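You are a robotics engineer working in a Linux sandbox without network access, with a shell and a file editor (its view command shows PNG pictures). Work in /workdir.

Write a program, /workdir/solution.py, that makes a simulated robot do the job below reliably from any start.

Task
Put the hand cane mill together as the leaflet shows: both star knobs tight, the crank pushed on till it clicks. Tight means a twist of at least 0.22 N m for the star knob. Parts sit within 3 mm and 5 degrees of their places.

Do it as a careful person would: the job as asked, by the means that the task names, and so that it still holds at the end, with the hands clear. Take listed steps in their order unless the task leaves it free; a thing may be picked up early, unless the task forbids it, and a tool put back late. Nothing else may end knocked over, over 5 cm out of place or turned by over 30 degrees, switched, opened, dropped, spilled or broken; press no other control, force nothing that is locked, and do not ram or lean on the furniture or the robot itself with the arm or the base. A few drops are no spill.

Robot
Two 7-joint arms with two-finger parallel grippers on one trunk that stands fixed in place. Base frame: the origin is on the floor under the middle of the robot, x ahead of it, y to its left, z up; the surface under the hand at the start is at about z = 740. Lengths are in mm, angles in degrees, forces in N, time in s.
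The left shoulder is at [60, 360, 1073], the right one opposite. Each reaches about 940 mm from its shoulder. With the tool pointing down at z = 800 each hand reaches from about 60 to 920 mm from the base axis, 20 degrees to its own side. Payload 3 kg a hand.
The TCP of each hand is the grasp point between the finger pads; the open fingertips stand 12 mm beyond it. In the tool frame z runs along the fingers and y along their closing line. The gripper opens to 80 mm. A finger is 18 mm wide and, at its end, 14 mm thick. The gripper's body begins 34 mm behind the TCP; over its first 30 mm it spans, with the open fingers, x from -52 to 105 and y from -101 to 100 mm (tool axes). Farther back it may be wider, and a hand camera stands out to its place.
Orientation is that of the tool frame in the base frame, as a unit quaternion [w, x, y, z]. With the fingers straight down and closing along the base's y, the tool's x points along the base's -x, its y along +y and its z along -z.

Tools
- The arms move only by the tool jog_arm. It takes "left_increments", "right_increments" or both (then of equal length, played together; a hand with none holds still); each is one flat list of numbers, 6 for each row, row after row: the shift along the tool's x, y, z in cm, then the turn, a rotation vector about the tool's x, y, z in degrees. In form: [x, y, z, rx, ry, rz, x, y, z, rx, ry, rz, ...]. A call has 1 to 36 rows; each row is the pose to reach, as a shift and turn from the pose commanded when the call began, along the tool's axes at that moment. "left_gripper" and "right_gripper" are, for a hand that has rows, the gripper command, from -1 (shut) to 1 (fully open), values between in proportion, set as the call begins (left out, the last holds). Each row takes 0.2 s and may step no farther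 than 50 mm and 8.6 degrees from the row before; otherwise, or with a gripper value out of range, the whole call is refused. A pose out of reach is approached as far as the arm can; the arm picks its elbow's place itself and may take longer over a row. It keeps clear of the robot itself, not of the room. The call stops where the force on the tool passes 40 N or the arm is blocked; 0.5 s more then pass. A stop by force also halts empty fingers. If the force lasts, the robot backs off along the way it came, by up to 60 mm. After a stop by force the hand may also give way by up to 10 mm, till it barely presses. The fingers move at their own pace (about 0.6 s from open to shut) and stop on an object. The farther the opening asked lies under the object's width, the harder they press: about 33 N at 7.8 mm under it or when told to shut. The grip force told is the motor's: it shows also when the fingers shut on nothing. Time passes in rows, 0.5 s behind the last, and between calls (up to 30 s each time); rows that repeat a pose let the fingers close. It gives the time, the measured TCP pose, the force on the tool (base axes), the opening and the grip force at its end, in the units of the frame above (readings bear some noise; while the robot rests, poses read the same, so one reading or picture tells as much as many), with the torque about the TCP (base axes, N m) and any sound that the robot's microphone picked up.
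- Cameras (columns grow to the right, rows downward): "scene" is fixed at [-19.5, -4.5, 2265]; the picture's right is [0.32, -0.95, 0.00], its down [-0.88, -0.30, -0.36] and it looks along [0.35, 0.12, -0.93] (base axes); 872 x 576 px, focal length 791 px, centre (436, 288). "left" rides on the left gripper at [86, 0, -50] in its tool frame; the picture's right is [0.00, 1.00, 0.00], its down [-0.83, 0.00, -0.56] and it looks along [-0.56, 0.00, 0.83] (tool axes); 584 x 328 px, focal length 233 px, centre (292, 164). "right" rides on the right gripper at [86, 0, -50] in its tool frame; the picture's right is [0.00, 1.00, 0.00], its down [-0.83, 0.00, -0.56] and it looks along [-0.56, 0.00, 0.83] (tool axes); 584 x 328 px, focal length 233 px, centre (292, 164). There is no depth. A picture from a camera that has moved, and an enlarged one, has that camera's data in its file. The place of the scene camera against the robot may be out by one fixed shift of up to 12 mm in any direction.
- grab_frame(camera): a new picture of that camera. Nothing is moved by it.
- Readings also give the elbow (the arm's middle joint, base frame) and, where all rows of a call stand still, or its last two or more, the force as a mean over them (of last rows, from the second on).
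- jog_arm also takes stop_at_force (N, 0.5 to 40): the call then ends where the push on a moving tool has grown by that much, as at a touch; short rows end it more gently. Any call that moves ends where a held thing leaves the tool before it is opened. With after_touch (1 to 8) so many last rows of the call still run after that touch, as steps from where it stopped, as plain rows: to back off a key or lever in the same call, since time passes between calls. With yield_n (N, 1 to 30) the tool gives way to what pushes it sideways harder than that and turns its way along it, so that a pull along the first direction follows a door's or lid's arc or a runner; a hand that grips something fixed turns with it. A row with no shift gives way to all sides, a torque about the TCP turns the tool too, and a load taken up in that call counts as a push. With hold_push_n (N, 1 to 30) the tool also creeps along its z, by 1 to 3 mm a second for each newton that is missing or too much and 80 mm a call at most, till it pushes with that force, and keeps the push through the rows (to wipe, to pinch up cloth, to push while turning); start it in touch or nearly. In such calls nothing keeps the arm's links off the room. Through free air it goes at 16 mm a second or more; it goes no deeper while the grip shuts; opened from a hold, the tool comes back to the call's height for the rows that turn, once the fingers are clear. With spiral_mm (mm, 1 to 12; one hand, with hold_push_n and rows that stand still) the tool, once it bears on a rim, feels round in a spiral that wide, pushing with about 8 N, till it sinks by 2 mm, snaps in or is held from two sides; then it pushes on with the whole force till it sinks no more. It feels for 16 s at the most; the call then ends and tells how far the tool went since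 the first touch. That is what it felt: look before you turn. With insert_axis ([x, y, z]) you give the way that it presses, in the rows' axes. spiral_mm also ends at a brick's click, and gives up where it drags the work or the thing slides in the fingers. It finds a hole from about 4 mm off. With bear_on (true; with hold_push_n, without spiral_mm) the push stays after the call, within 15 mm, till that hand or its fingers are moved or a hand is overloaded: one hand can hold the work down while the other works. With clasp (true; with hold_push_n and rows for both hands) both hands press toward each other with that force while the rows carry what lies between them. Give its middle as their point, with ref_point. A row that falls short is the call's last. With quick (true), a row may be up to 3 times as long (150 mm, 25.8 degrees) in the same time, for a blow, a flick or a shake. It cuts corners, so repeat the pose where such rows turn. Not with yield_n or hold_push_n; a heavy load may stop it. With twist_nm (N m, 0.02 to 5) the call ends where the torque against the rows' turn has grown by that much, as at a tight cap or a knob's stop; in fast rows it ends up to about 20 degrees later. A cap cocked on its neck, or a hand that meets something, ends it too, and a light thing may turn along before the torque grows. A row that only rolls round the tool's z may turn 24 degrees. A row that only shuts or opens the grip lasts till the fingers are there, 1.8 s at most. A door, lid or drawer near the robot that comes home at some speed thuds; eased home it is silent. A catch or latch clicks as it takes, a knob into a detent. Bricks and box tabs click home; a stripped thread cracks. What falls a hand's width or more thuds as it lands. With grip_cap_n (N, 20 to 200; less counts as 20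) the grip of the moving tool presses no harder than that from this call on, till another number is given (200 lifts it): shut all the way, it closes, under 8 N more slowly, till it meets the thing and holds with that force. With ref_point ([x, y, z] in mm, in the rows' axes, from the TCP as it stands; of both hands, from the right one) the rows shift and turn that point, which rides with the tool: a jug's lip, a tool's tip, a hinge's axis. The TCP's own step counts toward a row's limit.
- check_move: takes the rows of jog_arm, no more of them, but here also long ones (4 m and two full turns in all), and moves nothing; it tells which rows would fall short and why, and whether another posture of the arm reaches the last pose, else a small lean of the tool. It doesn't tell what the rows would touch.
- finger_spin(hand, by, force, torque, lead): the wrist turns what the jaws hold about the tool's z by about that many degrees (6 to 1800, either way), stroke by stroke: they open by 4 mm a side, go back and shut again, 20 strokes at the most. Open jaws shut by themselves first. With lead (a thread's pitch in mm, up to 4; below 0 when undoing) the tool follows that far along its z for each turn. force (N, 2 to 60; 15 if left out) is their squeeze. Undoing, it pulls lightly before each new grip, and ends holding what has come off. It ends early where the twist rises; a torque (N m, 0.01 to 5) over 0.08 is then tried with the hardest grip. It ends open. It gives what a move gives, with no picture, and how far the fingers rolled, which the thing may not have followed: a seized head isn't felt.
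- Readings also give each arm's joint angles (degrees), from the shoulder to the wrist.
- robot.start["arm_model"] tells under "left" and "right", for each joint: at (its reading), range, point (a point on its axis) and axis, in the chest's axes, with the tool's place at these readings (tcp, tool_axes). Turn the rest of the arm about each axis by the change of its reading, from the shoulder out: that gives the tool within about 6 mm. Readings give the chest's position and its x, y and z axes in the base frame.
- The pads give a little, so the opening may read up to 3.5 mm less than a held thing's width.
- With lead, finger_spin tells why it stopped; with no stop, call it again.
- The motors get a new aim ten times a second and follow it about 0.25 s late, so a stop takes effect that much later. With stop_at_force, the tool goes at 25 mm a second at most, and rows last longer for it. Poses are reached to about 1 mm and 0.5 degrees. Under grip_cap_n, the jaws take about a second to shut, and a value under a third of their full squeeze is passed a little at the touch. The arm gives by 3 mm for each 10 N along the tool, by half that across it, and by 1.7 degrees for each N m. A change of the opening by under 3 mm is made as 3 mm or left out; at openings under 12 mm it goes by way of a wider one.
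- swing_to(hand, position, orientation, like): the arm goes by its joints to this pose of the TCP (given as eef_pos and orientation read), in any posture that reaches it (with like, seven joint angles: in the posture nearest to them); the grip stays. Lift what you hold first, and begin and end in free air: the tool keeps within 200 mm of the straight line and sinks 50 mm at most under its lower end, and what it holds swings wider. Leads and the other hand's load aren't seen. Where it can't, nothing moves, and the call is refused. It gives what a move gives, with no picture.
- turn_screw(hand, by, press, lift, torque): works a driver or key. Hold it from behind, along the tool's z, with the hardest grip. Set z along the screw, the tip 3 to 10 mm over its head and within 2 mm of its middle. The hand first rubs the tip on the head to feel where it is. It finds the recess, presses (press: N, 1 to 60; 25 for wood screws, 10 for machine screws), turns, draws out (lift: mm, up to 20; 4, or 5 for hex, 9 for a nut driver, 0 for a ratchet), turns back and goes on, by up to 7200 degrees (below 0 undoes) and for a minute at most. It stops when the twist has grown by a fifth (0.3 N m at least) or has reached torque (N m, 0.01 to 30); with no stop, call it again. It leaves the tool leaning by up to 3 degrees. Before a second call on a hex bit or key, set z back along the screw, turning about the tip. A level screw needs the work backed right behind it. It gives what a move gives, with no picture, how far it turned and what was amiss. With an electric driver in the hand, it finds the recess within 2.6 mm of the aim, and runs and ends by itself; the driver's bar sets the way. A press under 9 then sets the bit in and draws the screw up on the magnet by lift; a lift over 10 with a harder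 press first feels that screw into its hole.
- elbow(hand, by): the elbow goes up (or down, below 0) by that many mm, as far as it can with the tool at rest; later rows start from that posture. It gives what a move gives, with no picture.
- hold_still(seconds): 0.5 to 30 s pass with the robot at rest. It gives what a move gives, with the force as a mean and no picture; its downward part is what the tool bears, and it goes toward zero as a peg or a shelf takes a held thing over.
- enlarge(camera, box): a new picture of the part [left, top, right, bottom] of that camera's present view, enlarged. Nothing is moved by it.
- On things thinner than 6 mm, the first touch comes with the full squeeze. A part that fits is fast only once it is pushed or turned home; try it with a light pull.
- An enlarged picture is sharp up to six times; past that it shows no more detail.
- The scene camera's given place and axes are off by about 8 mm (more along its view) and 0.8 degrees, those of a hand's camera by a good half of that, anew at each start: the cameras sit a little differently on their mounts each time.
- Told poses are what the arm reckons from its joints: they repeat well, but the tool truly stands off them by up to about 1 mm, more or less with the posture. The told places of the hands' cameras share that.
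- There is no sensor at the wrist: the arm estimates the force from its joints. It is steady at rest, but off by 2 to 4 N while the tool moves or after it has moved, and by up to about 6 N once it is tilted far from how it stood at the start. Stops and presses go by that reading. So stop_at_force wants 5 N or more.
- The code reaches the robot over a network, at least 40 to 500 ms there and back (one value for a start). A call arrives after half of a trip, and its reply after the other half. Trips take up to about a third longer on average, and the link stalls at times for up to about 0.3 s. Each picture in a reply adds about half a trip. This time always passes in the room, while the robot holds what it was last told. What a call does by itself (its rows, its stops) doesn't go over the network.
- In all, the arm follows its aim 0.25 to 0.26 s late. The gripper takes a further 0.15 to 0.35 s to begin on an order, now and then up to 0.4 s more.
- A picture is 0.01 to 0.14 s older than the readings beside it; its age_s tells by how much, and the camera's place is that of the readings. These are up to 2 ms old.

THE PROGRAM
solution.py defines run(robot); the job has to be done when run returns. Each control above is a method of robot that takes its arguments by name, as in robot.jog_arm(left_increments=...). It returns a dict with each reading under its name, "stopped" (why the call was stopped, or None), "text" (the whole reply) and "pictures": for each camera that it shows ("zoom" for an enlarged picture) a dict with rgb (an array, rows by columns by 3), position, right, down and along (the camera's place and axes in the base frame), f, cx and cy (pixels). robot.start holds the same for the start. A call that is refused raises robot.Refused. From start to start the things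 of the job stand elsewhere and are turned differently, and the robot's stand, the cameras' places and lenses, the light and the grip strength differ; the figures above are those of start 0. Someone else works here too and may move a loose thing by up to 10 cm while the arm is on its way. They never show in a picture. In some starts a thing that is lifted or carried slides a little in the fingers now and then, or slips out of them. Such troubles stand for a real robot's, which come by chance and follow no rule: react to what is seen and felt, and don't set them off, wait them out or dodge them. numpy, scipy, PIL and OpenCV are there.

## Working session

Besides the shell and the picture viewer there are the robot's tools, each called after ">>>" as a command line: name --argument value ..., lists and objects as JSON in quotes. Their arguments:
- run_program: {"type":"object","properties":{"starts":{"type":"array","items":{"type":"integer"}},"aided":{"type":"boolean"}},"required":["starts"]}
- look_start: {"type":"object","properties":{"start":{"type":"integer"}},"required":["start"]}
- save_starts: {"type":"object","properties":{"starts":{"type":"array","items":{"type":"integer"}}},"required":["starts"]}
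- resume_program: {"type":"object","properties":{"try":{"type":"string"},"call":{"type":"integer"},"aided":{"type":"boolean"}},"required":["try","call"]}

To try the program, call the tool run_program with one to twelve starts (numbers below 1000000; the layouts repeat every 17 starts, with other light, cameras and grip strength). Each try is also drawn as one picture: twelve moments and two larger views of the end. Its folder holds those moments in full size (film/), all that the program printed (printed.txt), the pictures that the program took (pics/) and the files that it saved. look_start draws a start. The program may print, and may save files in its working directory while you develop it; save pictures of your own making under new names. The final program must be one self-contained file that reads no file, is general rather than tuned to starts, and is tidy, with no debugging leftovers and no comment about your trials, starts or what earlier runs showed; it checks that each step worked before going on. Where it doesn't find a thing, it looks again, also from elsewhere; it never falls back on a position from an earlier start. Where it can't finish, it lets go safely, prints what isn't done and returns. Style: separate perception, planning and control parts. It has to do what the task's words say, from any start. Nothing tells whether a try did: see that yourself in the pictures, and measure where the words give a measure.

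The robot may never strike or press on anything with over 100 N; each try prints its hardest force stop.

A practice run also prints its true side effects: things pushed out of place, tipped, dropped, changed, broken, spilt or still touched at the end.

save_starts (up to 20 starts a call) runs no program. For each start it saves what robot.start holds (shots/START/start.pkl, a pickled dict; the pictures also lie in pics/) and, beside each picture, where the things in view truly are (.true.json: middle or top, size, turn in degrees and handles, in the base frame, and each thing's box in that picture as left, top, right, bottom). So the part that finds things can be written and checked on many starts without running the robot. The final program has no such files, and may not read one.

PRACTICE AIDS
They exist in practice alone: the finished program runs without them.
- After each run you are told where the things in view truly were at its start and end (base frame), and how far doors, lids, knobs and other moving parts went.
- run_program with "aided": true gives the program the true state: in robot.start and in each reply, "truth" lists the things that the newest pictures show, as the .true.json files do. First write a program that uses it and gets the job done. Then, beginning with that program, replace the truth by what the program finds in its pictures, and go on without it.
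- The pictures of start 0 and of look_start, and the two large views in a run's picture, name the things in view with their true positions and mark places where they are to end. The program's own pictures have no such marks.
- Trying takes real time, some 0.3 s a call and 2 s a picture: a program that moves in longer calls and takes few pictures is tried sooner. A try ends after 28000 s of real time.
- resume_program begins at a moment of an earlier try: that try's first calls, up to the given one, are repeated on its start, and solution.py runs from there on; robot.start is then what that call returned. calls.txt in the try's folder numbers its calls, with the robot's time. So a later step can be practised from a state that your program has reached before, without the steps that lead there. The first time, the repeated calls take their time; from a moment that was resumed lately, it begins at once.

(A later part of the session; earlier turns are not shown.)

```bash
cd /workdir && cat src/20_view.py src/30_search.py
```

```text
# =============================================================================
# Perception
# =============================================================================


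def sample(image, pixels):
    pixels = np.asarray(pixels, np.float32)
    return cv2.remap(image, pixels[..., 0], pixels[..., 1], cv2.INTER_LINEAR)


def ramp(values, low, high):
    return np.clip((values - low) / (high - low), 0, 1)


def edge_strength(steep, askew=0.0):
    """From 0 for the grain of a picture to 1 for a strong edge that runs the expected way."""
    return steep ** 4 / (steep ** 4 + (2.5 * askew) ** 4 + 2.5 ** 4) * np.sqrt(steep / (steep + 6))


def thinned(indices, most):
    return indices[np.linspace(0, len(indices) - 1, min(most, len(indices))).astype(int)]


# Each tint from a pixel's redness, yellowness and darkness.
TINTS = {
    "green": lambda r, y, d: ramp(-r, 0.12, 0.28) * ramp(y, -0.1, 0.05),
    "red": lambda r, y, d: ramp(r - 1.5 * y, 0.25, 0.45),
    "yellow": lambda r, y, d: ramp(y - 2 * r, 0.2, 0.45) * ramp(r, 0.08, 0.18),
    "brass": lambda r, y, d: ramp(r, 0.1, 0.2) * ramp(y, 0.2, 0.35) * ramp(y - r, 0, 0.15),
    "wood": lambda r, y, d: ramp(r, 0.12, 0.22) * ramp(y, 0.12, 0.22) * ramp(abs(y - r), 0.35, 0.15),
    "black": lambda r, y, d: ramp(d, 0.3, 0.55) * ramp(abs(r) + abs(y), 0.5, 0.3),
}
BEARINGS = 8


def in_sight(eye, points, shape, pose, others):
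    """Which points of a shape neither that shape nor the others hide from an eye."""
    seen = np.ones(len(points), bool)
    blockers = [(blocker, place, 0.7) for blocker, place in others if place is not pose]
    for blocker, place, margin in [(shape, pose, 0.01), *blockers]:
        offset = apply(place, blocker.middle) - eye
        near = seen & (np.linalg.norm(np.cross(unit(points - eye), offset), axis=1) < blocker.radius + 1)
        if near.any():
            back = inverse(place)
            seen[near] = ~blocker.hides(apply(back, points[near]), apply(back, eye), margin)
    return seen


def share_in_sight(eye, thing, others):
    """How much of what an eye could see of a thing the others leave free."""
    places, normals, _ = thing.kind.shape.skin
    points = apply(thing.pose, (places + 0.2 * normals)[thinned(np.arange(len(places)), 150)])
    return in_sight(eye, points, *thing.solid, others).sum() / (in_sight(eye, points, *thing.solid, ()).sum() + 1)


class View:
    """A picture with the pose of its camera, and the shapes known to stand in its way."""

    def __init__(self, picture, correction, blockers=()):
        self.rgb = np.asarray(picture["rgb"])
        self.told = pose_from_axes(picture["position"], [picture[k] for k in ("right", "down", "along")])
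        self.pose = self.told @ correction
        self.focal = picture["f"]
        self.centre = np.array([picture["cx"], picture["cy"]]) - 0.5
        self.size = np.array(self.rgb.shape[1::-1])
        self.blockers = list(blockers)

    @property
    def eye(self):
        return self.pose[:3, 3]

    def project(self, points):
        local = apply(inverse(self.pose), points)
        return local[..., :2] / np.maximum(local[..., 2:], 1.0) * self.focal + self.centre

    def shows(self, pixels, border=3):
        return ((pixels > border) & (pixels < self.size - 1 - border)).all(axis=-1)

    def on_level(self, pixels, height):
        """The points at a given height that these pixels show."""
        flat = (np.asarray(pixels, float) - self.centre) / self.focal
        rays = flat @ self.pose[:3, :2].T + self.pose[:3, 2]
        return self.eye + rays * (height - self.eye[2]) / np.minimum(rays[..., 2:], -1e-3)

    def scale(self, points):
        """Pixels to the millimetre at these points."""
        return self.focal / np.maximum((points - self.eye) @ self.pose[:3, 2], 1.0)

    @cached_property
    def slopes(self):
        """Slopes of brightness and of two colour contrasts along x and y, in units of the grain."""
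        root = np.sqrt(self.rgb.astype(np.float32) + 4)
        mix = np.float32([[0.3, 0.5, 0.2], [0.8, -0.8, 0], [0.35, 0.35, -0.7]])
        channels = cv2.GaussianBlur(root @ mix.T / root.mean(), (0, 0), 0.9)
        across, down = (cv2.Scharr(channels, -1, *order, scale=1 / 32) for order in ((1, 0), (0, 1)))
        grain = np.percentile(np.hypot(across, down)[::3, ::3], 40, axis=(0, 1))
        grain = np.hypot(grain, 0.0015).astype(np.float32)
        return across / grain, down / grain

    @cached_property
    def hues(self):
        rgb = cv2.GaussianBlur(self.rgb.astype(np.float32), (0, 0), 1.0)
        red, green, blue = cv2.split(np.log(rgb + np.median(rgb[::4, ::4]) / 18 + 0.5))
        coarse = cv2.resize(green, None, fx=1 / 16, fy=1 / 16, interpolation=cv2.INTER_AREA)
        around = np.maximum(median_filter(coarse, 9), np.median(coarse) - 0.15)
        return red - green, green - blue, cv2.resize(around, tuple(self.size)) - green

    def tinted(self, tint):
        return TINTS[tint](*self.hues)

    @cached_property
    def bearings(self):
        """For each direction, a picture of the edges that run that way, from 0 to 255."""
        across, down = self.slopes
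        xx, yy, xy = (cv2.blur(np.einsum("ijk,ijk->ij", a, b), (3, 3))
                      for a, b in ((across, across), (down, down), (across, down)))
        clear = np.hypot(xx - yy, 2 * xy) + 1e-6
        strength = 255 * edge_strength(np.sqrt(clear)) / clear ** 2
        angles = np.arange(BEARINGS, dtype=np.float32) * np.float32(2 * np.pi / BEARINGS)
        return [(strength * np.maximum((xx - yy) * np.cos(a) + 2 * xy * np.sin(a), 0) ** 2).astype(np.uint8) for a in angles]

    def silhouette(self, solids, tint=...):
        """The pixels that these shapes cover, or only those that show a given tint."""
        mask = np.zeros(self.size[::-1], np.uint8)
        pieces = [(apply(pose, piece.corners), piece.tint) for shape, pose in solids for piece in shape.pieces]
        for corners, own in sorted(pieces, key=lambda piece: -np.linalg.norm(piece[0].mean(0) - self.eye)):
            if ((corners - self.eye) @ self.pose[:3, 2]).min() > 5:
                hull = cv2.convexHull(np.round(self.project(corners) * 8).astype(np.int32))
                cv2.fillConvexPoly(mask, hull, int(tint in (..., own)), shift=3)
        return mask

    @cached_property
    def hidden(self):
        return self.silhouette(self.blockers)

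    def unhidden(self, points, shape, pose, others):
        """Which points of a shape are in the picture with nothing known in front of them."""
        return self.shows(self.project(points)) & in_sight(self.eye, points, shape, pose, [*self.blockers, *others])

    def outline(self, shape, pose, others=(), most=1500):
        """The visible edge points of a shape: places, pixels and unit normals in the picture."""
        place, along, first, second = shape.edges
        sight = apply(inverse(pose), self.eye) - place
        front, back = (first * sight).sum(1) > 0, (second * sight).sum(1) > 0
        drawn = np.flatnonzero((front != back) | (front & ((first * second).sum(1) < 0.6)))
        drawn = thinned(drawn[self.shows(self.project(apply(pose, place[drawn])))], most)
        lifted = place[drawn] + 0.2 * unit(first[drawn] + second[drawn])
        drawn = drawn[self.unhidden(apply(pose, lifted), shape, pose, others)]
        points = apply(pose, place[drawn])
        pixels = self.project(points)
        tangents = self.project(points + along[drawn] @ pose[:3, :3].T) - pixels
        broadside = np.linalg.norm(tangents, axis=1) > 0.25 * self.scale(points)
        return points[broadside], pixels[broadside], unit(tangents[broadside])[:, ::-1] * [1, -1]

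    def face(self, shape, pose, tint, others=(), most=40):
        """Visible points of a shape's skin that have a tint."""
        places, normals, tints = shape.skin
        facing = (normals * unit(apply(inverse(pose), self.eye) - places)).sum(1) > 0.3
        chosen = thinned(np.flatnonzero(facing & (tints == tint)), most)
        points = apply(pose, places[chosen] + 0.2 * normals[chosen])
        return points[self.unhidden(points, shape, pose, others)]


class EdgeMatch:
    """The edges of a picture that lie near the visible edges of a shape."""

    def __init__(self, view, shape, pose, reach, others=()):
        self.view = view
        self.points, pixels, normals = view.outline(shape, pose, others)
        self.scale = view.scale(self.points)
        flat = (pixels - view.centre) / view.focal
        self.pull = np.c_[normals, -(normals * flat).sum(1)] @ view.pose[:3, :3].T
        self.gaps = self.strengths = np.zeros((len(pixels), 1))
        if len(pixels):
            self._find_peaks(pixels, normals, int(np.clip(reach * self.scale.max(), 3, 60)) + 2)

    def _find_peaks(self, pixels, normals, span):
        steps = np.arange(-span, span + 1)
        lines = pixels[:, None] + steps[:, None] * normals[:, None]
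        tangents = (normals[:, ::-1] * [1, -1])[:, None]
        across, down = (sum(sample(slope, lines + k * tangents) for k in (-2, 0, 2)) / 3 for slope in self.view.slopes)
        nx, ny = normals.astype(np.float32).T[:, :, None, None]
        steep = np.linalg.norm(across * nx + down * ny, axis=2)
        askew = np.linalg.norm(across * ny - down * nx, axis=2)[:, 1:-1]
        before, here, after = steep[:, :-2], steep[:, 1:-1], steep[:, 2:]
        strength = edge_strength(here, askew) * ((here >= before) & (here > after))
        gaps = steps[1:-1] + np.clip((after - before) / (2 * np.maximum(2 * here - before - after, 1e-6)), -1, 1)
        best = np.argsort(-strength, axis=1)[:, :6]
        self.strengths = np.take_along_axis(strength, best, 1)
        self.gaps = np.take_along_axis(gaps, best, 1) / self.scale[:, None]

    def levers(self, pose):
        """How far each edge point moves across its edge for a small screw in the axes of a pose."""
        pull = self.pull @ pose[:3, :3]
        return np.c_[pull, np.radians(np.cross(apply(inverse(pose), self.points), pull))]

    def vote(self, moved, spread):
        """The gap that each point has to close and the weight of that, after it has moved so far."""
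        spread = np.hypot(spread, 0.5 / self.scale)
        odds = self.strengths * np.exp(-0.5 * ((self.gaps - moved[:, None]) / spread[:, None]) ** 2)
        total = odds.sum(1)
        return (odds * self.gaps).sum(1) / (total + 1e-9), total / (total + 0.25) / spread ** 2 / (6 + len(total) / 25)

    def agreement(self):
        """For each point, how well an edge of the picture lies on it, from 0 to 1."""
        spread = np.hypot(0.4, 0.7 / self.scale)[:, None]
        return (self.strengths * np.exp(-0.5 * (self.gaps / spread) ** 2)).max(1)


def settle(matches, levers, offset, slack, reach):
    """The step of some parameters that lays the edges on the pictures', held back by their slack."""
    step = np.zeros(len(slack))
    for spread in np.geomspace(max(reach / 2, 0.25), max(reach / 6, 0.2), 8):
        stiffness, force = np.diag(slack ** -2.0), -offset / slack ** 2
        for match, lever in zip(matches, levers):
            gap, weight = match.vote(lever @ step, spread)
            stiffness += lever.T @ (lever * weight[:, None])
            force += lever.T @ (gap * weight)
        step = np.linalg.solve(stiffness, force)
    return step


def narrowing(reach):
    return [reach / 2 ** k for k in range(5) if reach / 2 ** k > 0.9] + [0.6]


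def fit(views, shape, guess, slack, reach, others=(), axes=None):
    """The pose near a guess at which a shape's edges lie on those of the views.

    The slack tells how far the guess may be out along and about its own axes, or the ones given."""
    first = axes = guess if axes is None else axes
    within = inverse(axes) @ guess
    for now in narrowing(reach):
        matches = [EdgeMatch(view, shape, axes @ within, now, others) for view in views]
        levers = [match.levers(axes) for match in matches]
        axes = axes @ screw(settle(matches, levers, unscrew(inverse(first) @ axes), np.array(slack, float), now))
    return axes @ within


def edge_score(views, shape, pose, others=()):
    agreement = np.concatenate([EdgeMatch(view, shape, pose, 1, others).agreement() for view in views])
    return agreement.sum() / (len(agreement) + 5)



FAIR_MATCH, CLEAR_MATCH, SURE_MATCH = 0.22, 0.4, 0.5
FIXED = 0.001


def grown(mask, pixels):
    side = 2 * int(round(pixels)) + 1
    return cv2.dilate(mask, np.ones((side, side), np.uint8))


def tint_score(view, kind, pose, others=()):
    """The share of a thing's picture that has its tint, less the share of its surroundings that has."""
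    free = view.silhouette([*view.blockers, *others]) == 0
    whole, inside = (view.silhouette([(kind.shape, pose)], tint) for tint in (..., kind.tint))
    margin = min(2 + 4 * view.scale(pose[:3, 3]), 20)
    tinted = view.tinted(kind.tint)
    columns, rows = np.round(view.project(view.face(kind.shape, pose, kind.tint, others, 150))).astype(int).T
    inner, outer = tinted[rows, columns], tinted[free & (grown(inside, margin) > grown(whole, 1))]
    return (inner.sum() + 2) / (len(inner) + 3) - outer.sum() / (len(outer) + 0.1 * inside.sum() + 5)


def likeness(views, kind, pose, others=()):
    """How well the views agree with a thing at a pose, from 0 to 1."""
    score = edge_score(views, kind.shape, pose, others)
    if kind.tint:
        score *= ramp(np.mean([tint_score(view, kind, pose, others) for view in views]), -0.3, 0.9)
    return score


def plain_stretch(view, frame):
    """The pixels of bare table top: the plain grey stretch on which the frame stands."""
    redness, yellowness, _ = view.hues
    rough = (cv2.blur(np.max(view.bearings, axis=0), (3, 3)) > 70) | (abs(redness) > 0.18) | (abs(yellowness) > 0.35)
    _, labels = cv2.connectedComponents(1 - grown(np.uint8(rough), 3), connectivity=4)
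    beside = labels[(grown(view.silhouette([frame.solid]), 30) > 0) & (labels > 0)]
    return np.uint8(labels == np.bincount(beside).argmax())


def hull_pixels(mask):
    return cv2.convexHull(cv2.findNonZero(np.uint8(mask)))[:, 0]


def table_top(view, plain):
    rim = view.on_level(hull_pixels(plain), TABLE)
    return Shape([Piece(np.vstack([rim - (0, 0, 1000), rim + (0, 0, 1000)]))])


def strangers(view, plain, known):
    """The room that unknown things on the table may take up."""
    rest = cv2.fillConvexPoly(np.zeros_like(plain), hull_pixels(plain), 1)
    rest[(grown(plain, 3) > 0) | (grown(view.silhouette([*view.blockers, *known]), 8) > 0)] = 0
    count, labels = cv2.connectedComponents(cv2.morphologyEx(rest, cv2.MORPH_OPEN, np.ones((19, 19), np.uint8)))
    outlines = [hull_pixels(labels == label) for label in range(1, count)]
    return [(Shape([Piece(np.vstack([view.on_level(outline, TABLE + z) for z in (0, 120)]))], 6.0), np.eye(4))
            for outline in outlines]


def blobs(views, kind, others, table, heights, most):
    """Points where the views have a patch of a kind's size and tint, or of edges, that the others don't explain."""
    radius = kind.patch[1]
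    step = max(radius / 6, 3)
    ground = np.stack(np.meshgrid(np.arange(150, 1250, step), np.arange(-900, 1000, step), TABLE, indexing="ij"), -1)[:, :, 0]
    signs = []
    for view in views:
        sign = view.tinted(kind.tint) if kind.tint else np.max(view.bearings, axis=0) / np.float32(100)
        sign = sign * (grown(view.silhouette([*view.blockers, *others]), 3) == 0)
        signs.append(cv2.GaussianBlur(sign, (0, 0), np.clip(view.scale(ground).min() * step / 2, 0.5, 4)))
    layers = []
    for height in heights:
        flat = np.mean([sample(sign, view.project(ground + (0, 0, height))) for sign, view in zip(signs, views)], axis=0)
        layers.append(cv2.GaussianBlur(flat, (0, 0), 0.6 * radius / step) - cv2.GaussianBlur(flat, (0, 0), 1.5 * radius / step))
    contrast = np.max(layers, axis=0)
    ground[..., 2] += np.take(heights, np.argmax(layers, axis=0))
    peaks = (contrast == grown(contrast, radius / step / 1.5)) & (contrast > 0.04)
    spots = ground[peaks][np.argsort(-contrast[peaks])]
    return spots[table.clearance(spots) < 0][:most]


def sweep(view, kind, poses, radius, step, others=(), most=3):
    """The likeliest few of some poses, each tried at all level shifts within a radius."""
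    across = np.arange(-(radius // step), radius // step + 1) * step
    shifts = np.array([(x, y, 0) for x in across for y in across if np.hypot(x, y) <= radius])
    blur = np.clip(step * view.scale(poses[0][:3, 3]), 1, 16)
    bearings = np.array([cv2.GaussianBlur(grown(edges, blur / 2), (0, 0), blur / 2) for edges in view.bearings])
    tinted = view.tinted(kind.tint) if kind.tint else None

    def cells(points):
        pixels = np.clip(np.round(view.project(points + shifts[:, None])).astype(int), 0, view.size - 1)
        return pixels[..., 1], pixels[..., 0]

    tried = []
    for pose in poses:
        points, _, normals = view.outline(kind.shape, pose, others, 160)
        bearing = np.round(np.arctan2(normals[:, 1], normals[:, 0]) / np.pi * BEARINGS).astype(int) % BEARINGS
        scores = bearings[(bearing, *cells(points))].sum(1) / 255 / (len(points) + 5)
        if kind.tint:
            face = view.face(kind.shape, pose, kind.tint, others)
            scores += 0.4 * tinted[cells(face)].sum(1) / (len(face) + 1)
        tried += [(scores[k], shift(*shifts[k]) @ pose) for k in np.argsort(-scores)[:3]]
    chosen = []
    for _, pose in sorted(tried, key=lambda entry: -entry[0]):
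        if len(chosen) < most and all(displacement(kind.shape, pose, other) > 2.5 * step for other in chosen):
            chosen.append(pose)
    return chosen


def displacement(shape, first, second):
    """How far the corner that moves most goes between two poses."""
    return np.linalg.norm(apply(first, shape.corners) - apply(second, shape.corners), axis=1).max()


def standing_slack(level, angle=10):
    return [level, level, FIXED, FIXED, FIXED, angle]


def best(things):
    return max(things, key=lambda thing: thing.score)


def search(views, kind, guess, radius, span=360, others=(), free=False):
    """The best match for a thing within a radius of a guess and a span of turns about the vertical.
    Unless it is free, it keeps the height and the tilt of the guess."""
    spot, span = apply(guess, kind.patch[0]), min(span, kind.span(guess))
    step = max(kind.shape.radius / 18, 1.5 / views[-1].scale(spot), 1.5)
    farthest = np.linalg.norm((apply(guess, kind.shape.corners) - spot)[:, :2], axis=1).max()
    count = int(np.radians(span) * farthest / step / 3)
    poses = [shift(*spot) @ turn(z=k * span / (2 * count + 1)) @ shift(*-spot) @ guess for k in range(-count, count + 1)]
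    slack, reach = ([8, 8, 8, 15, 15, 15], 4 * step) if free else (standing_slack(3 * step, min(span, 10)), 2 * step)
    fitted = [fit(views, kind.shape, pose, slack, reach, others, shift(*apply(pose, kind.shape.middle)))
              for pose in sweep(views[-1], kind, poses, radius, step, others)]
    return best(Thing(kind, pose, likeness(views, kind, pose, others)) for pose in fitted)


def recognise(views, kind, spot, lies, others):
    """The best match for a thing that lies over the table in one of some ways, where the last view shows a spot."""
    found = []
    for lie in lies:
        middle = apply(lie, kind.patch[0])
        guess = shift(*views[-1].on_level(views[-1].project(spot), TABLE + middle[2]) - middle) @ lie
        found.append(search(views, kind, guess, 6 + 0.4 * kind.patch[1], others=others))
    return best(found)


def recognise_askew(views, kind, spot, tilts, others):
    """The best match for a thing at a spot that may lie on or against something, from views of several sides."""
    guesses = [shift(*spot - apply(tilt, kind.patch[0])) @ tilt for tilt in tilts]
    return best(search(views, kind, guess, 6 + 0.3 * kind.patch[1], others=others, free=True) for guess in guesses)


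def survey(overview, close_up, wanted, known, table, tumbled=False):
    """Finds things of the wanted kinds, which may look alike, each at a spot of its own."""
    others = [thing.solid for thing in known]
    kinds = list(dict.fromkeys(wanted))
    height = apply(kinds[0].lies[0], kinds[0].patch[0])[2]
    rows = []
    for spot in blobs([overview], kinds[0], others, table, [height], len(wanted) + 4):
        view = close_up(overview, spot, 2 * max(kind.shape.radius for kind in kinds))
        found = {kind: recognise([view], kind, spot, kind.lies if tumbled else kind.lies[:1], others) for kind in kinds}
        row = [replace(found[kind], disturbed=tumbled) for kind in wanted]
        if all(np.linalg.norm(row[0].middle - earlier[0].middle) > 22 for earlier in rows):
            rows.append(row)
        if sum(best(row).score > CLEAR_MATCH for row in rows) >= len(wanted):
            break
    if not rows:
        return []
    pairs = linear_sum_assignment([[thing.score for thing in row] for row in rows], maximize=True)
    return [rows[i][j] for i, j in zip(*pairs) if rows[i][j].score > FAIR_MATCH]
```

```bash
cd /workdir && cat src/35_scene.py src/40_steps.py
```

```text
def calibrate(views, frame):
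    """A hand camera's error on its mount and the frame's pose, from views of the frame and the fingers."""
    correction, guess = np.eye(4), frame
    slack = np.array([4, 4, 10, 0.5, 0.5, 0.5, 10, 10, 0.5, 0.03, 0.03, 3])
    for reach in (14, 12, 9, 7, 5, 4, 3, 2, 1.5, 1, 0.6):
        matches, levers = [], []
        for view in views:
            view.pose = view.told @ correction
            matches.append(EdgeMatch(view, FRAME.shape, frame, reach))
            levers.append(np.c_[-matches[-1].levers(view.pose), matches[-1].levers(frame)])
            if reach < 3:
                matches.append(EdgeMatch(view, *view.blockers[0], reach))
                levers.append(np.pad(-matches[-1].levers(view.pose), ((0, 0), (0, 6))))
        step = settle(matches, levers, np.r_[unscrew(correction), unscrew(inverse(guess) @ frame)], slack, reach)
        correction, frame = correction @ screw(step[:6]), frame @ screw(step[6:])
    for view in views:
        view.pose = view.told @ correction
    return correction, frame


@lru_cache(maxsize=20)
def squeezed_buffer(opening):
    squeeze = np.diag([1, min((opening + 0.8) / 22, 1), 1, 1])
    return replace(BUFFER, shape=Shape([piece.moved(squeeze) for piece in BUFFER.shape.pieces], 1.0))


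def held_pose(views, thing, tool, opening, others):
    """Where a thing is in the fingers: as it was, unless it is clearly seen to have slid or turned."""
    kind = squeezed_buffer(opening) if thing.kind is BUFFER else thing.kind
    sag = 3 if kind is PAN else 0.4
    roll = FIXED if kind.period == ROUND else 0.4
    firm, slid = [0.4, 0.3, 0.4, sag, 0.7, roll], [4, 0.3, 4, sag, 6, roll]
    found = []
    for slack, reach, doubt in ((firm, 3, 0), (slid, 2, 0.08), (slid, 6, 0.08), (slid, 12, 0.12)):
        pose = fit(views, kind.shape, thing.pose, slack, reach, others, tool)
        found.append((Thing(thing.kind, pose, likeness(views, kind, pose, others)), doubt))
    return max(found, key=lambda match: match[0].score - match[1])[0]


class Camera:
    def __init__(self, robot, name):
        self.robot = robot
        self.name = name
        self.correction = np.eye(4)

    def view(self, blockers=()):
        return View(self.robot.grab_frame(camera=self.name)["pictures"][self.name], self.correction, blockers)

    def close_up(self, view, spot, radius):
        """An enlarged view round a spot of the present view, or that view itself if little would be gained."""
        zoom = min(view.size[1] / (2 * radius * view.scale(spot)), 4)
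        if zoom < 1.4:
            return view
        half = view.size / zoom / 2
        middle = np.clip(view.project(spot), half, view.size - half)
        reply = self.robot.enlarge(camera=self.name, box=[int(edge) for edge in (*middle - half, *middle + half)])
        return View(reply["pictures"]["zoom"], self.correction, view.blockers)


# Kinds that look alike go together. The ones that are easiest to tell come first.
FAMILIES = [(COVER,), (BRIDGE,), (LEAFLET,), (BUFFER,), (KNOB,), (LONG_ROLLER, SHORT_ROLLER), (RACK,),
            (PINNED_BLOCK, LOW_BLOCK, TALL_BLOCK), (CRANK,), (SIEVE,), (PAN,)]
SUPPORTS = (FRAME, PAN, SIEVE, SHORT_ROLLER, LONG_ROLLER, BRIDGE, RACK, STAND)
WITHIN_REACH = Shape([box((250, 950), 700, 2000)])


def in_place(pose, places):
    return any(np.less(apart(pose, place), (3, 5)).all() for place in places)


def family_of(kind):
    return next(family for family in FAMILIES if kind in family)


class Scene:
    """What is known to stand where on the table."""

    def __init__(self, robot):
        self.camera = Camera(robot, "scene")
        self.frame = None
        self.table = WITHIN_REACH
        self.things = []
        self.strangers = []
        self.last_seen = {}

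    def solids(self, without=None):
        return [thing.solid for thing in self.things if thing is not without]

    def loose(self, kind):
        return [thing for thing in self.things if thing.loose and thing.kind is kind]

    def fitted(self, kind):
        return next(thing for thing in self.things if not thing.loose and thing.kind is kind)

    def missing(self, family):
        return [kind for kind in family for _ in range(kind.count - sum(thing.kind is kind for thing in self.things))]

    def forget(self, thing):
        self.things = [other for other in self.things if other is not thing]
        if not thing.disturbed:
            self.last_seen[thing.kind] = thing.spot

    # With the scene camera

    def find_frame(self, overview):
        for frame in survey(overview, self.camera.close_up, [FRAME], [], WITHIN_REACH):
            self.frame = replace(frame, loose=False)
            self.things = [self.frame]
            self.table = table_top(overview, plain_stretch(overview, frame))

    def find_missing(self, overview, tumbled):
        for family in FAMILIES:
            if self.missing(family):
                self.things += survey(overview, self.camera.close_up, self.missing(family), self.things, self.table, tumbled)
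        if self.missing([STAND]):
            self.things += [Thing(STAND, bridge.pose @ shift(z=-BRIDGE.level)) for bridge in self.loose(BRIDGE)]
        for thing in self.things:
            thing.loose &= thing.kind not in (LEAFLET, RACK, STAND)

    def take_stock(self, arms):
        overview = self.camera.view(arms)
        self.find_frame(overview)
        if self.frame is not None:
            self.find_missing(overview, tumbled=False)
            self.strangers = strangers(overview, plain_stretch(overview, self.frame), self.solids())

    def align(self, frame_pose):
        """Takes out the scene camera's error, given where a hand camera sees the frame."""
        error = frame_pose @ inverse(self.frame.pose)
        view = self.camera.view()
        self.camera.correction = inverse(view.told) @ error @ view.pose
        self.strangers = [(shape, error @ pose) for shape, pose in self.strangers]
        for thing in self.things:
            thing.pose = error @ thing.pose

    def is_gone(self, overview, thing):
        shape, others = thing.kind.shape, self.solids(thing)
        if share_in_sight(overview.eye, thing, overview.blockers + others) < 0.8:
            return False
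        pose = fit([overview], shape, thing.pose, standing_slack(3), 3, others, shift(*thing.middle))
        if likeness([overview], thing.kind, pose, others) > FAIR_MATCH:
            return False
        view = self.camera.close_up(overview, thing.middle, 2 * shape.radius)
        return search([view], thing.kind, thing.pose, 10, 20, others).score < FAIR_MATCH

    def refresh(self, arms):
        """Forgets the loose things that are seen to be gone, and looks for all that are missing."""
        overview = self.camera.view(arms)
        for thing in self.things:
            if thing.loose and self.is_gone(overview, thing):
                self.forget(thing)
        self.find_missing(overview, tumbled=True)

    # With the views of a hand camera

    def inspect(self, views, thing):
        """Measures a loose thing from close by, which also shows whether it was taken for its like."""
        others = self.solids(thing)
        guesses = [thing.pose] + [thing.pose @ turn(z=180)] * (thing.kind is COVER)
        return best(search(views, kind, guess, 10, 20, others) for kind in family_of(thing.kind) for guess in guesses)

    def touch_up(self, views, thing):
        """Corrects a loose thing's pose if the views happen to show it clearly."""
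        if views[-1].shows(views[-1].project(thing.middle), 20):
            seen = search(views, thing.kind, thing.pose, 9, 6, self.solids(thing))
            if seen.score > CLEAR_MATCH:
                thing.pose = seen.pose

    def remeasure(self, views, thing):
        """A fixed thing's pose as the arm reckons it in its present posture."""
        others = self.solids(thing)
        pose = fit(views, thing.kind.shape, thing.pose, [0.5, 0.5, 0.3, 0.03, 0.03, 0.1], 2, others)
        return pose if likeness(views, thing.kind, pose, others) > FAIR_MATCH else thing.pose

    def confirm(self, views, thing, poses):
        """Whether the views show a thing in one of some poses; if so, that pose is noted."""
        others = self.solids(thing)
        guess = max(poses, key=lambda pose: edge_score(views, thing.kind.shape, pose, others))
        pose = fit(views, thing.kind.shape, guess, [1.5, 1.5, 0.2, 0.2, 0.2, 2], 3, others, shift(*guess[:3, 3]))
        thing.score = likeness(views, thing.kind, pose, others)
        seen = thing.score > FAIR_MATCH and in_place(pose, poses)
        if seen:
            thing.pose = pose
        return seen

    def leads(self, views, kind):
        """The likeliest spots for a missing thing, which may lie on another."""
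        others = [thing.solid for thing in self.things
                  if thing.kind not in SUPPORTS or kind.tint in (None, thing.kind.tint)]
        return blobs(views, kind, others, self.table, np.arange(8, 200, 6), 3)

    def identify(self, views, kind, spot, guesses):
        """Works out how a missing thing of a kind, or its like, lies at a spot. Tells whether one is there."""
        others, kinds = self.solids(), set(self.missing(family_of(kind)))
        seen = best([recognise(views, like, spot, like.lies, others) for like in kinds]
                    + [search(views, kind, guess, 3, others=others) for guess in guesses])
        askew = search(views, seen.kind, seen.pose, 0, 0, others, free=True)
        if max(seen.score, askew.score) < SURE_MATCH:
            askew = best([askew, recognise_askew(views, kind, spot, [*kind.rests, *map(tipped, BALL)], others)])
        if askew.score > seen.score + 0.07:
            seen = askew
        if seen.score > FAIR_MATCH:
            self.things.append(seen)
        return seen.score > FAIR_MATCH


# =============================================================================
# Planning
# =============================================================================


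class Setback(Exception):
    """Something did not go as planned; the step may be tried again."""


class Mislaid(Setback):
    """A part is not where it was taken to be."""

    def __init__(self, thing, how):
        super().__init__(f"the {thing.kind.name} {how}")
        self.thing = thing


@dataclass(frozen=True, eq=False)
class Seat:
    """A part's place in the axes of its base, the offsets from it at which the hand stops to look
    on the way in, and how far the part may slide home by itself where the hand can't follow."""
    kind: Kind
    pose: np.ndarray
    stations: tuple
    slide: float = 0.0
    base: Kind = FRAME

    def entries(self, scene):
        """The poses in which the part can be put in."""
        pose = scene.fitted(self.base).pose @ self.pose
        return [pose, pose @ DOWN] if self.kind is CRANK else self.kind.twins(pose)

    def homes(self, scene):
        """The poses in which the part may end: a knob stops at any angle, and the crank swings down."""
        pose = scene.fitted(self.base).pose @ self.pose
        if self.kind is CRANK:
            return [pose @ turn(y=90 + angle) for angle in sorted(range(-30, 31, 2), key=abs)]
        if self.kind.period < 180:
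            return [pose @ turn(z=angle) for angle in range(0, int(self.kind.period), 4)]
        return [pose]


def lowered(kind, pose, heights, slide=0.0, base=FRAME):
    return Seat(kind, pose, tuple((0, 0, height - pose[2, 3]) for height in heights), slide, base)


def in_slots(kind, level, entry, slide):
    return [lowered(kind, shift(0, side * UPRIGHT, level) @ turn(z=90), (ABOVE_ALL, entry, level - 1), slide) for side in SIDES]


LOWER_AXIS, UPPER_AXIS = 72.0, 121.0
ABOVE_ALL = STUD_TOP + 22
THREAD_TOP = 172.6
LEAFLET_STEPS = [
    [lowered(PAN, shift(z=PLATE) @ turn(z=90), (ABOVE_ALL, 24, PLATE - 1))],
    [lowered(SIEVE, shift(z=PAN_LEDGE), (ABOVE_ALL, 30, PAN_LEDGE - 1), base=PAN)],
    in_slots(LOW_BLOCK, LOWER_AXIS - 18, POST_TOP + 4, 80),
    [lowered(SHORT_ROLLER, shift(z=LOWER_AXIS), (ABOVE_ALL + 20, LOWER_AXIS + 28, LOWER_AXIS - 1))],
    in_slots(TALL_BLOCK, LOWER_AXIS, POST_TOP + 4, 30),
    [lowered(LONG_ROLLER, shift(z=UPPER_AXIS), (ABOVE_ALL + 20, UPPER_AXIS + 28, UPPER_AXIS - 1))],
    in_slots(PINNED_BLOCK, UPPER_AXIS, POST_TOP + 4, 22),
    in_slots(BUFFER, UPPER_AXIS + 18, UPPER_AXIS + 35, 6),
    [lowered(BRIDGE, shift(z=POST_TOP) @ turn(z=90), (ABOVE_ALL, STUD_TOP + 4, POST_TOP - 1))],
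    [lowered(KNOB, shift(side * STUD, side * UPRIGHT, POST_TOP + 10), (ABOVE_ALL, STUD_TOP + 4, THREAD_TOP - 1.5))
     for side in SIDES],
    [Seat(COVER, shift(0, POCKET, PLATE) @ turn(z=-90), ((0, 7, 200), (0, 7, 40), (0, 0, 13), (0, 0, -1)))],
    [Seat(CRANK, shift(0, 21 - LONG_SHAFT, UPPER_AXIS), ((0, -48, 0), (0, -26, 0), (0, -11, 0)))],
]


@dataclass(frozen=True, eq=False)
class Grip:
    """The tool's pose in a part's axes, the width between the pads, and by how much that may turn out otherwise."""
    pose: np.ndarray
    width: float
    play: float = 0.0


def from_above(width, point, headings, offsets=(0,)):
    return [Grip(shift(*point) @ turn(z=angle) @ DOWN @ shift(x=offset), width) for angle in headings for offset in offsets]


def about_pads(pads, angle, tilt):
    """The tool's pose with the middle of its pads at a point, at some heading and tilt about the closing line."""
    return shift(*pads) @ turn(z=angle) @ DOWN @ turn(y=tilt) @ shift(z=-5)


def all_round(width, points, headings, play=0.0):
    """Grips from every side about a closing line."""
    return [Grip(about_pads(point, angle, tilt), width, play)
            for point, angle, tilt in itertools.product(points, headings, range(-180, 180, 6))]


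def block_moving_grips(height):
    deep, shallow = (6.8, height - 6.8), (height - 0.5,)
    return (all_round(25, itertools.product([0], (-9, 0, 9), deep), [90])
            + all_round(38, itertools.product((-10, 10), [0], deep), [0], 1)
            + all_round(25, itertools.product([0], (-15, 15), shallow), [90], 3)
            + all_round(38, itertools.product((-15, -6, 6, 15), [0], shallow), [0], 3))


def rough_grips(thing):
    """Grips at any heading over a small part's middle; the part may turn as the fingers shut."""
    corners = apply(thing.pose, thing.kind.shape.corners)
    pads = (*thing.middle[:2], corners[:, 2].max() - 6.5)
    tools = [about_pads(pads, angle, tilt) for angle in range(0, 360, 15) for tilt in range(-45, 46, 15)]
    grips = [Grip(inverse(thing.pose) @ tool, 2 * abs((corners - pads) @ tool[:3, 1]).max(), ROUGH) for tool in tools]
    return [grip for grip in grips if grip.width < 72]


ROUGH = 30.0

# The grips with which a part can be put into its seat.
FITTING_GRIPS = {
    PAN: from_above(2.5, (0, 53.75, 26.5), [0, 180]),
    SIEVE: from_above(4.8, (0, 0, 17.5), [0], (4.3, 2, 6.6)),
    LOW_BLOCK: from_above(25, (0, 0, 20.8), [90], (-10, 10)),
    TALL_BLOCK: from_above(25, (0, 0, 50), [90], (-10, 10)),
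    PINNED_BLOCK: from_above(25, (0, 0, 20.8), [90], (-8, 8)),
    SHORT_ROLLER: from_above(43.6, (0, 4, 3), [-90]),
    LONG_ROLLER: from_above(43.6, (0, 4, 3), [-90]),
    BUFFER: from_above(22, (0, 0, 18), [0]),
    BRIDGE: from_above(58, (0, 0, 13.5), [0]),
    KNOB: from_above(32.5, (0, 0, 24), [90]),
    COVER: from_above(72, (-7, 0, 145), [0]),
    CRANK: [Grip(shift(0, -7, 8) @ turn(x=21) @ turn(z=-90) @ DOWN, 24)],
}

# Further grips, with which a part can be moved to a better place on the table.
MOVING_GRIPS = {
    PAN: all_round(2.5, [(0, 53.75, 22)], [0, 180]) + all_round(2.5, [(41.75, 0, 15)], [90, -90]),
    SIEVE: all_round(4.8, [(0, 0, 14)], [0]),
    LOW_BLOCK: block_moving_grips(17.8),
    TALL_BLOCK: block_moving_grips(49),
    PINNED_BLOCK: block_moving_grips(17.8) + all_round(8, [(0, 0, 27)], range(0, 180, 30), 4),
    SHORT_ROLLER: all_round(43.6, [(0, 12, 0)], [90, -90]),
    LONG_ROLLER: all_round(43.6, [(0, 12, 0)], [90, -90]),
    BUFFER: all_round(22, [(0, 0, 11)], [0]),
    BRIDGE: all_round(58, [(0, 0, 10.5)], [0]),
    KNOB: all_round(32.5, [(0, 0, 20)], [90]) + all_round(36, [(0, 0, 17), (0, 0, 21)], [0], 3),
    COVER: (all_round(72, [(0, 0, 133), (0, 0, 10)], [0, 180])
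            + all_round(32, itertools.product([0], (-30, 30), (133, 10)), [90, -90], 2)),
    CRANK: all_round(7, [(55, -20, 0)], [0, 180]) + all_round(22.8, [(88.7, -42, 0)], [90, -90], 3),
}
```

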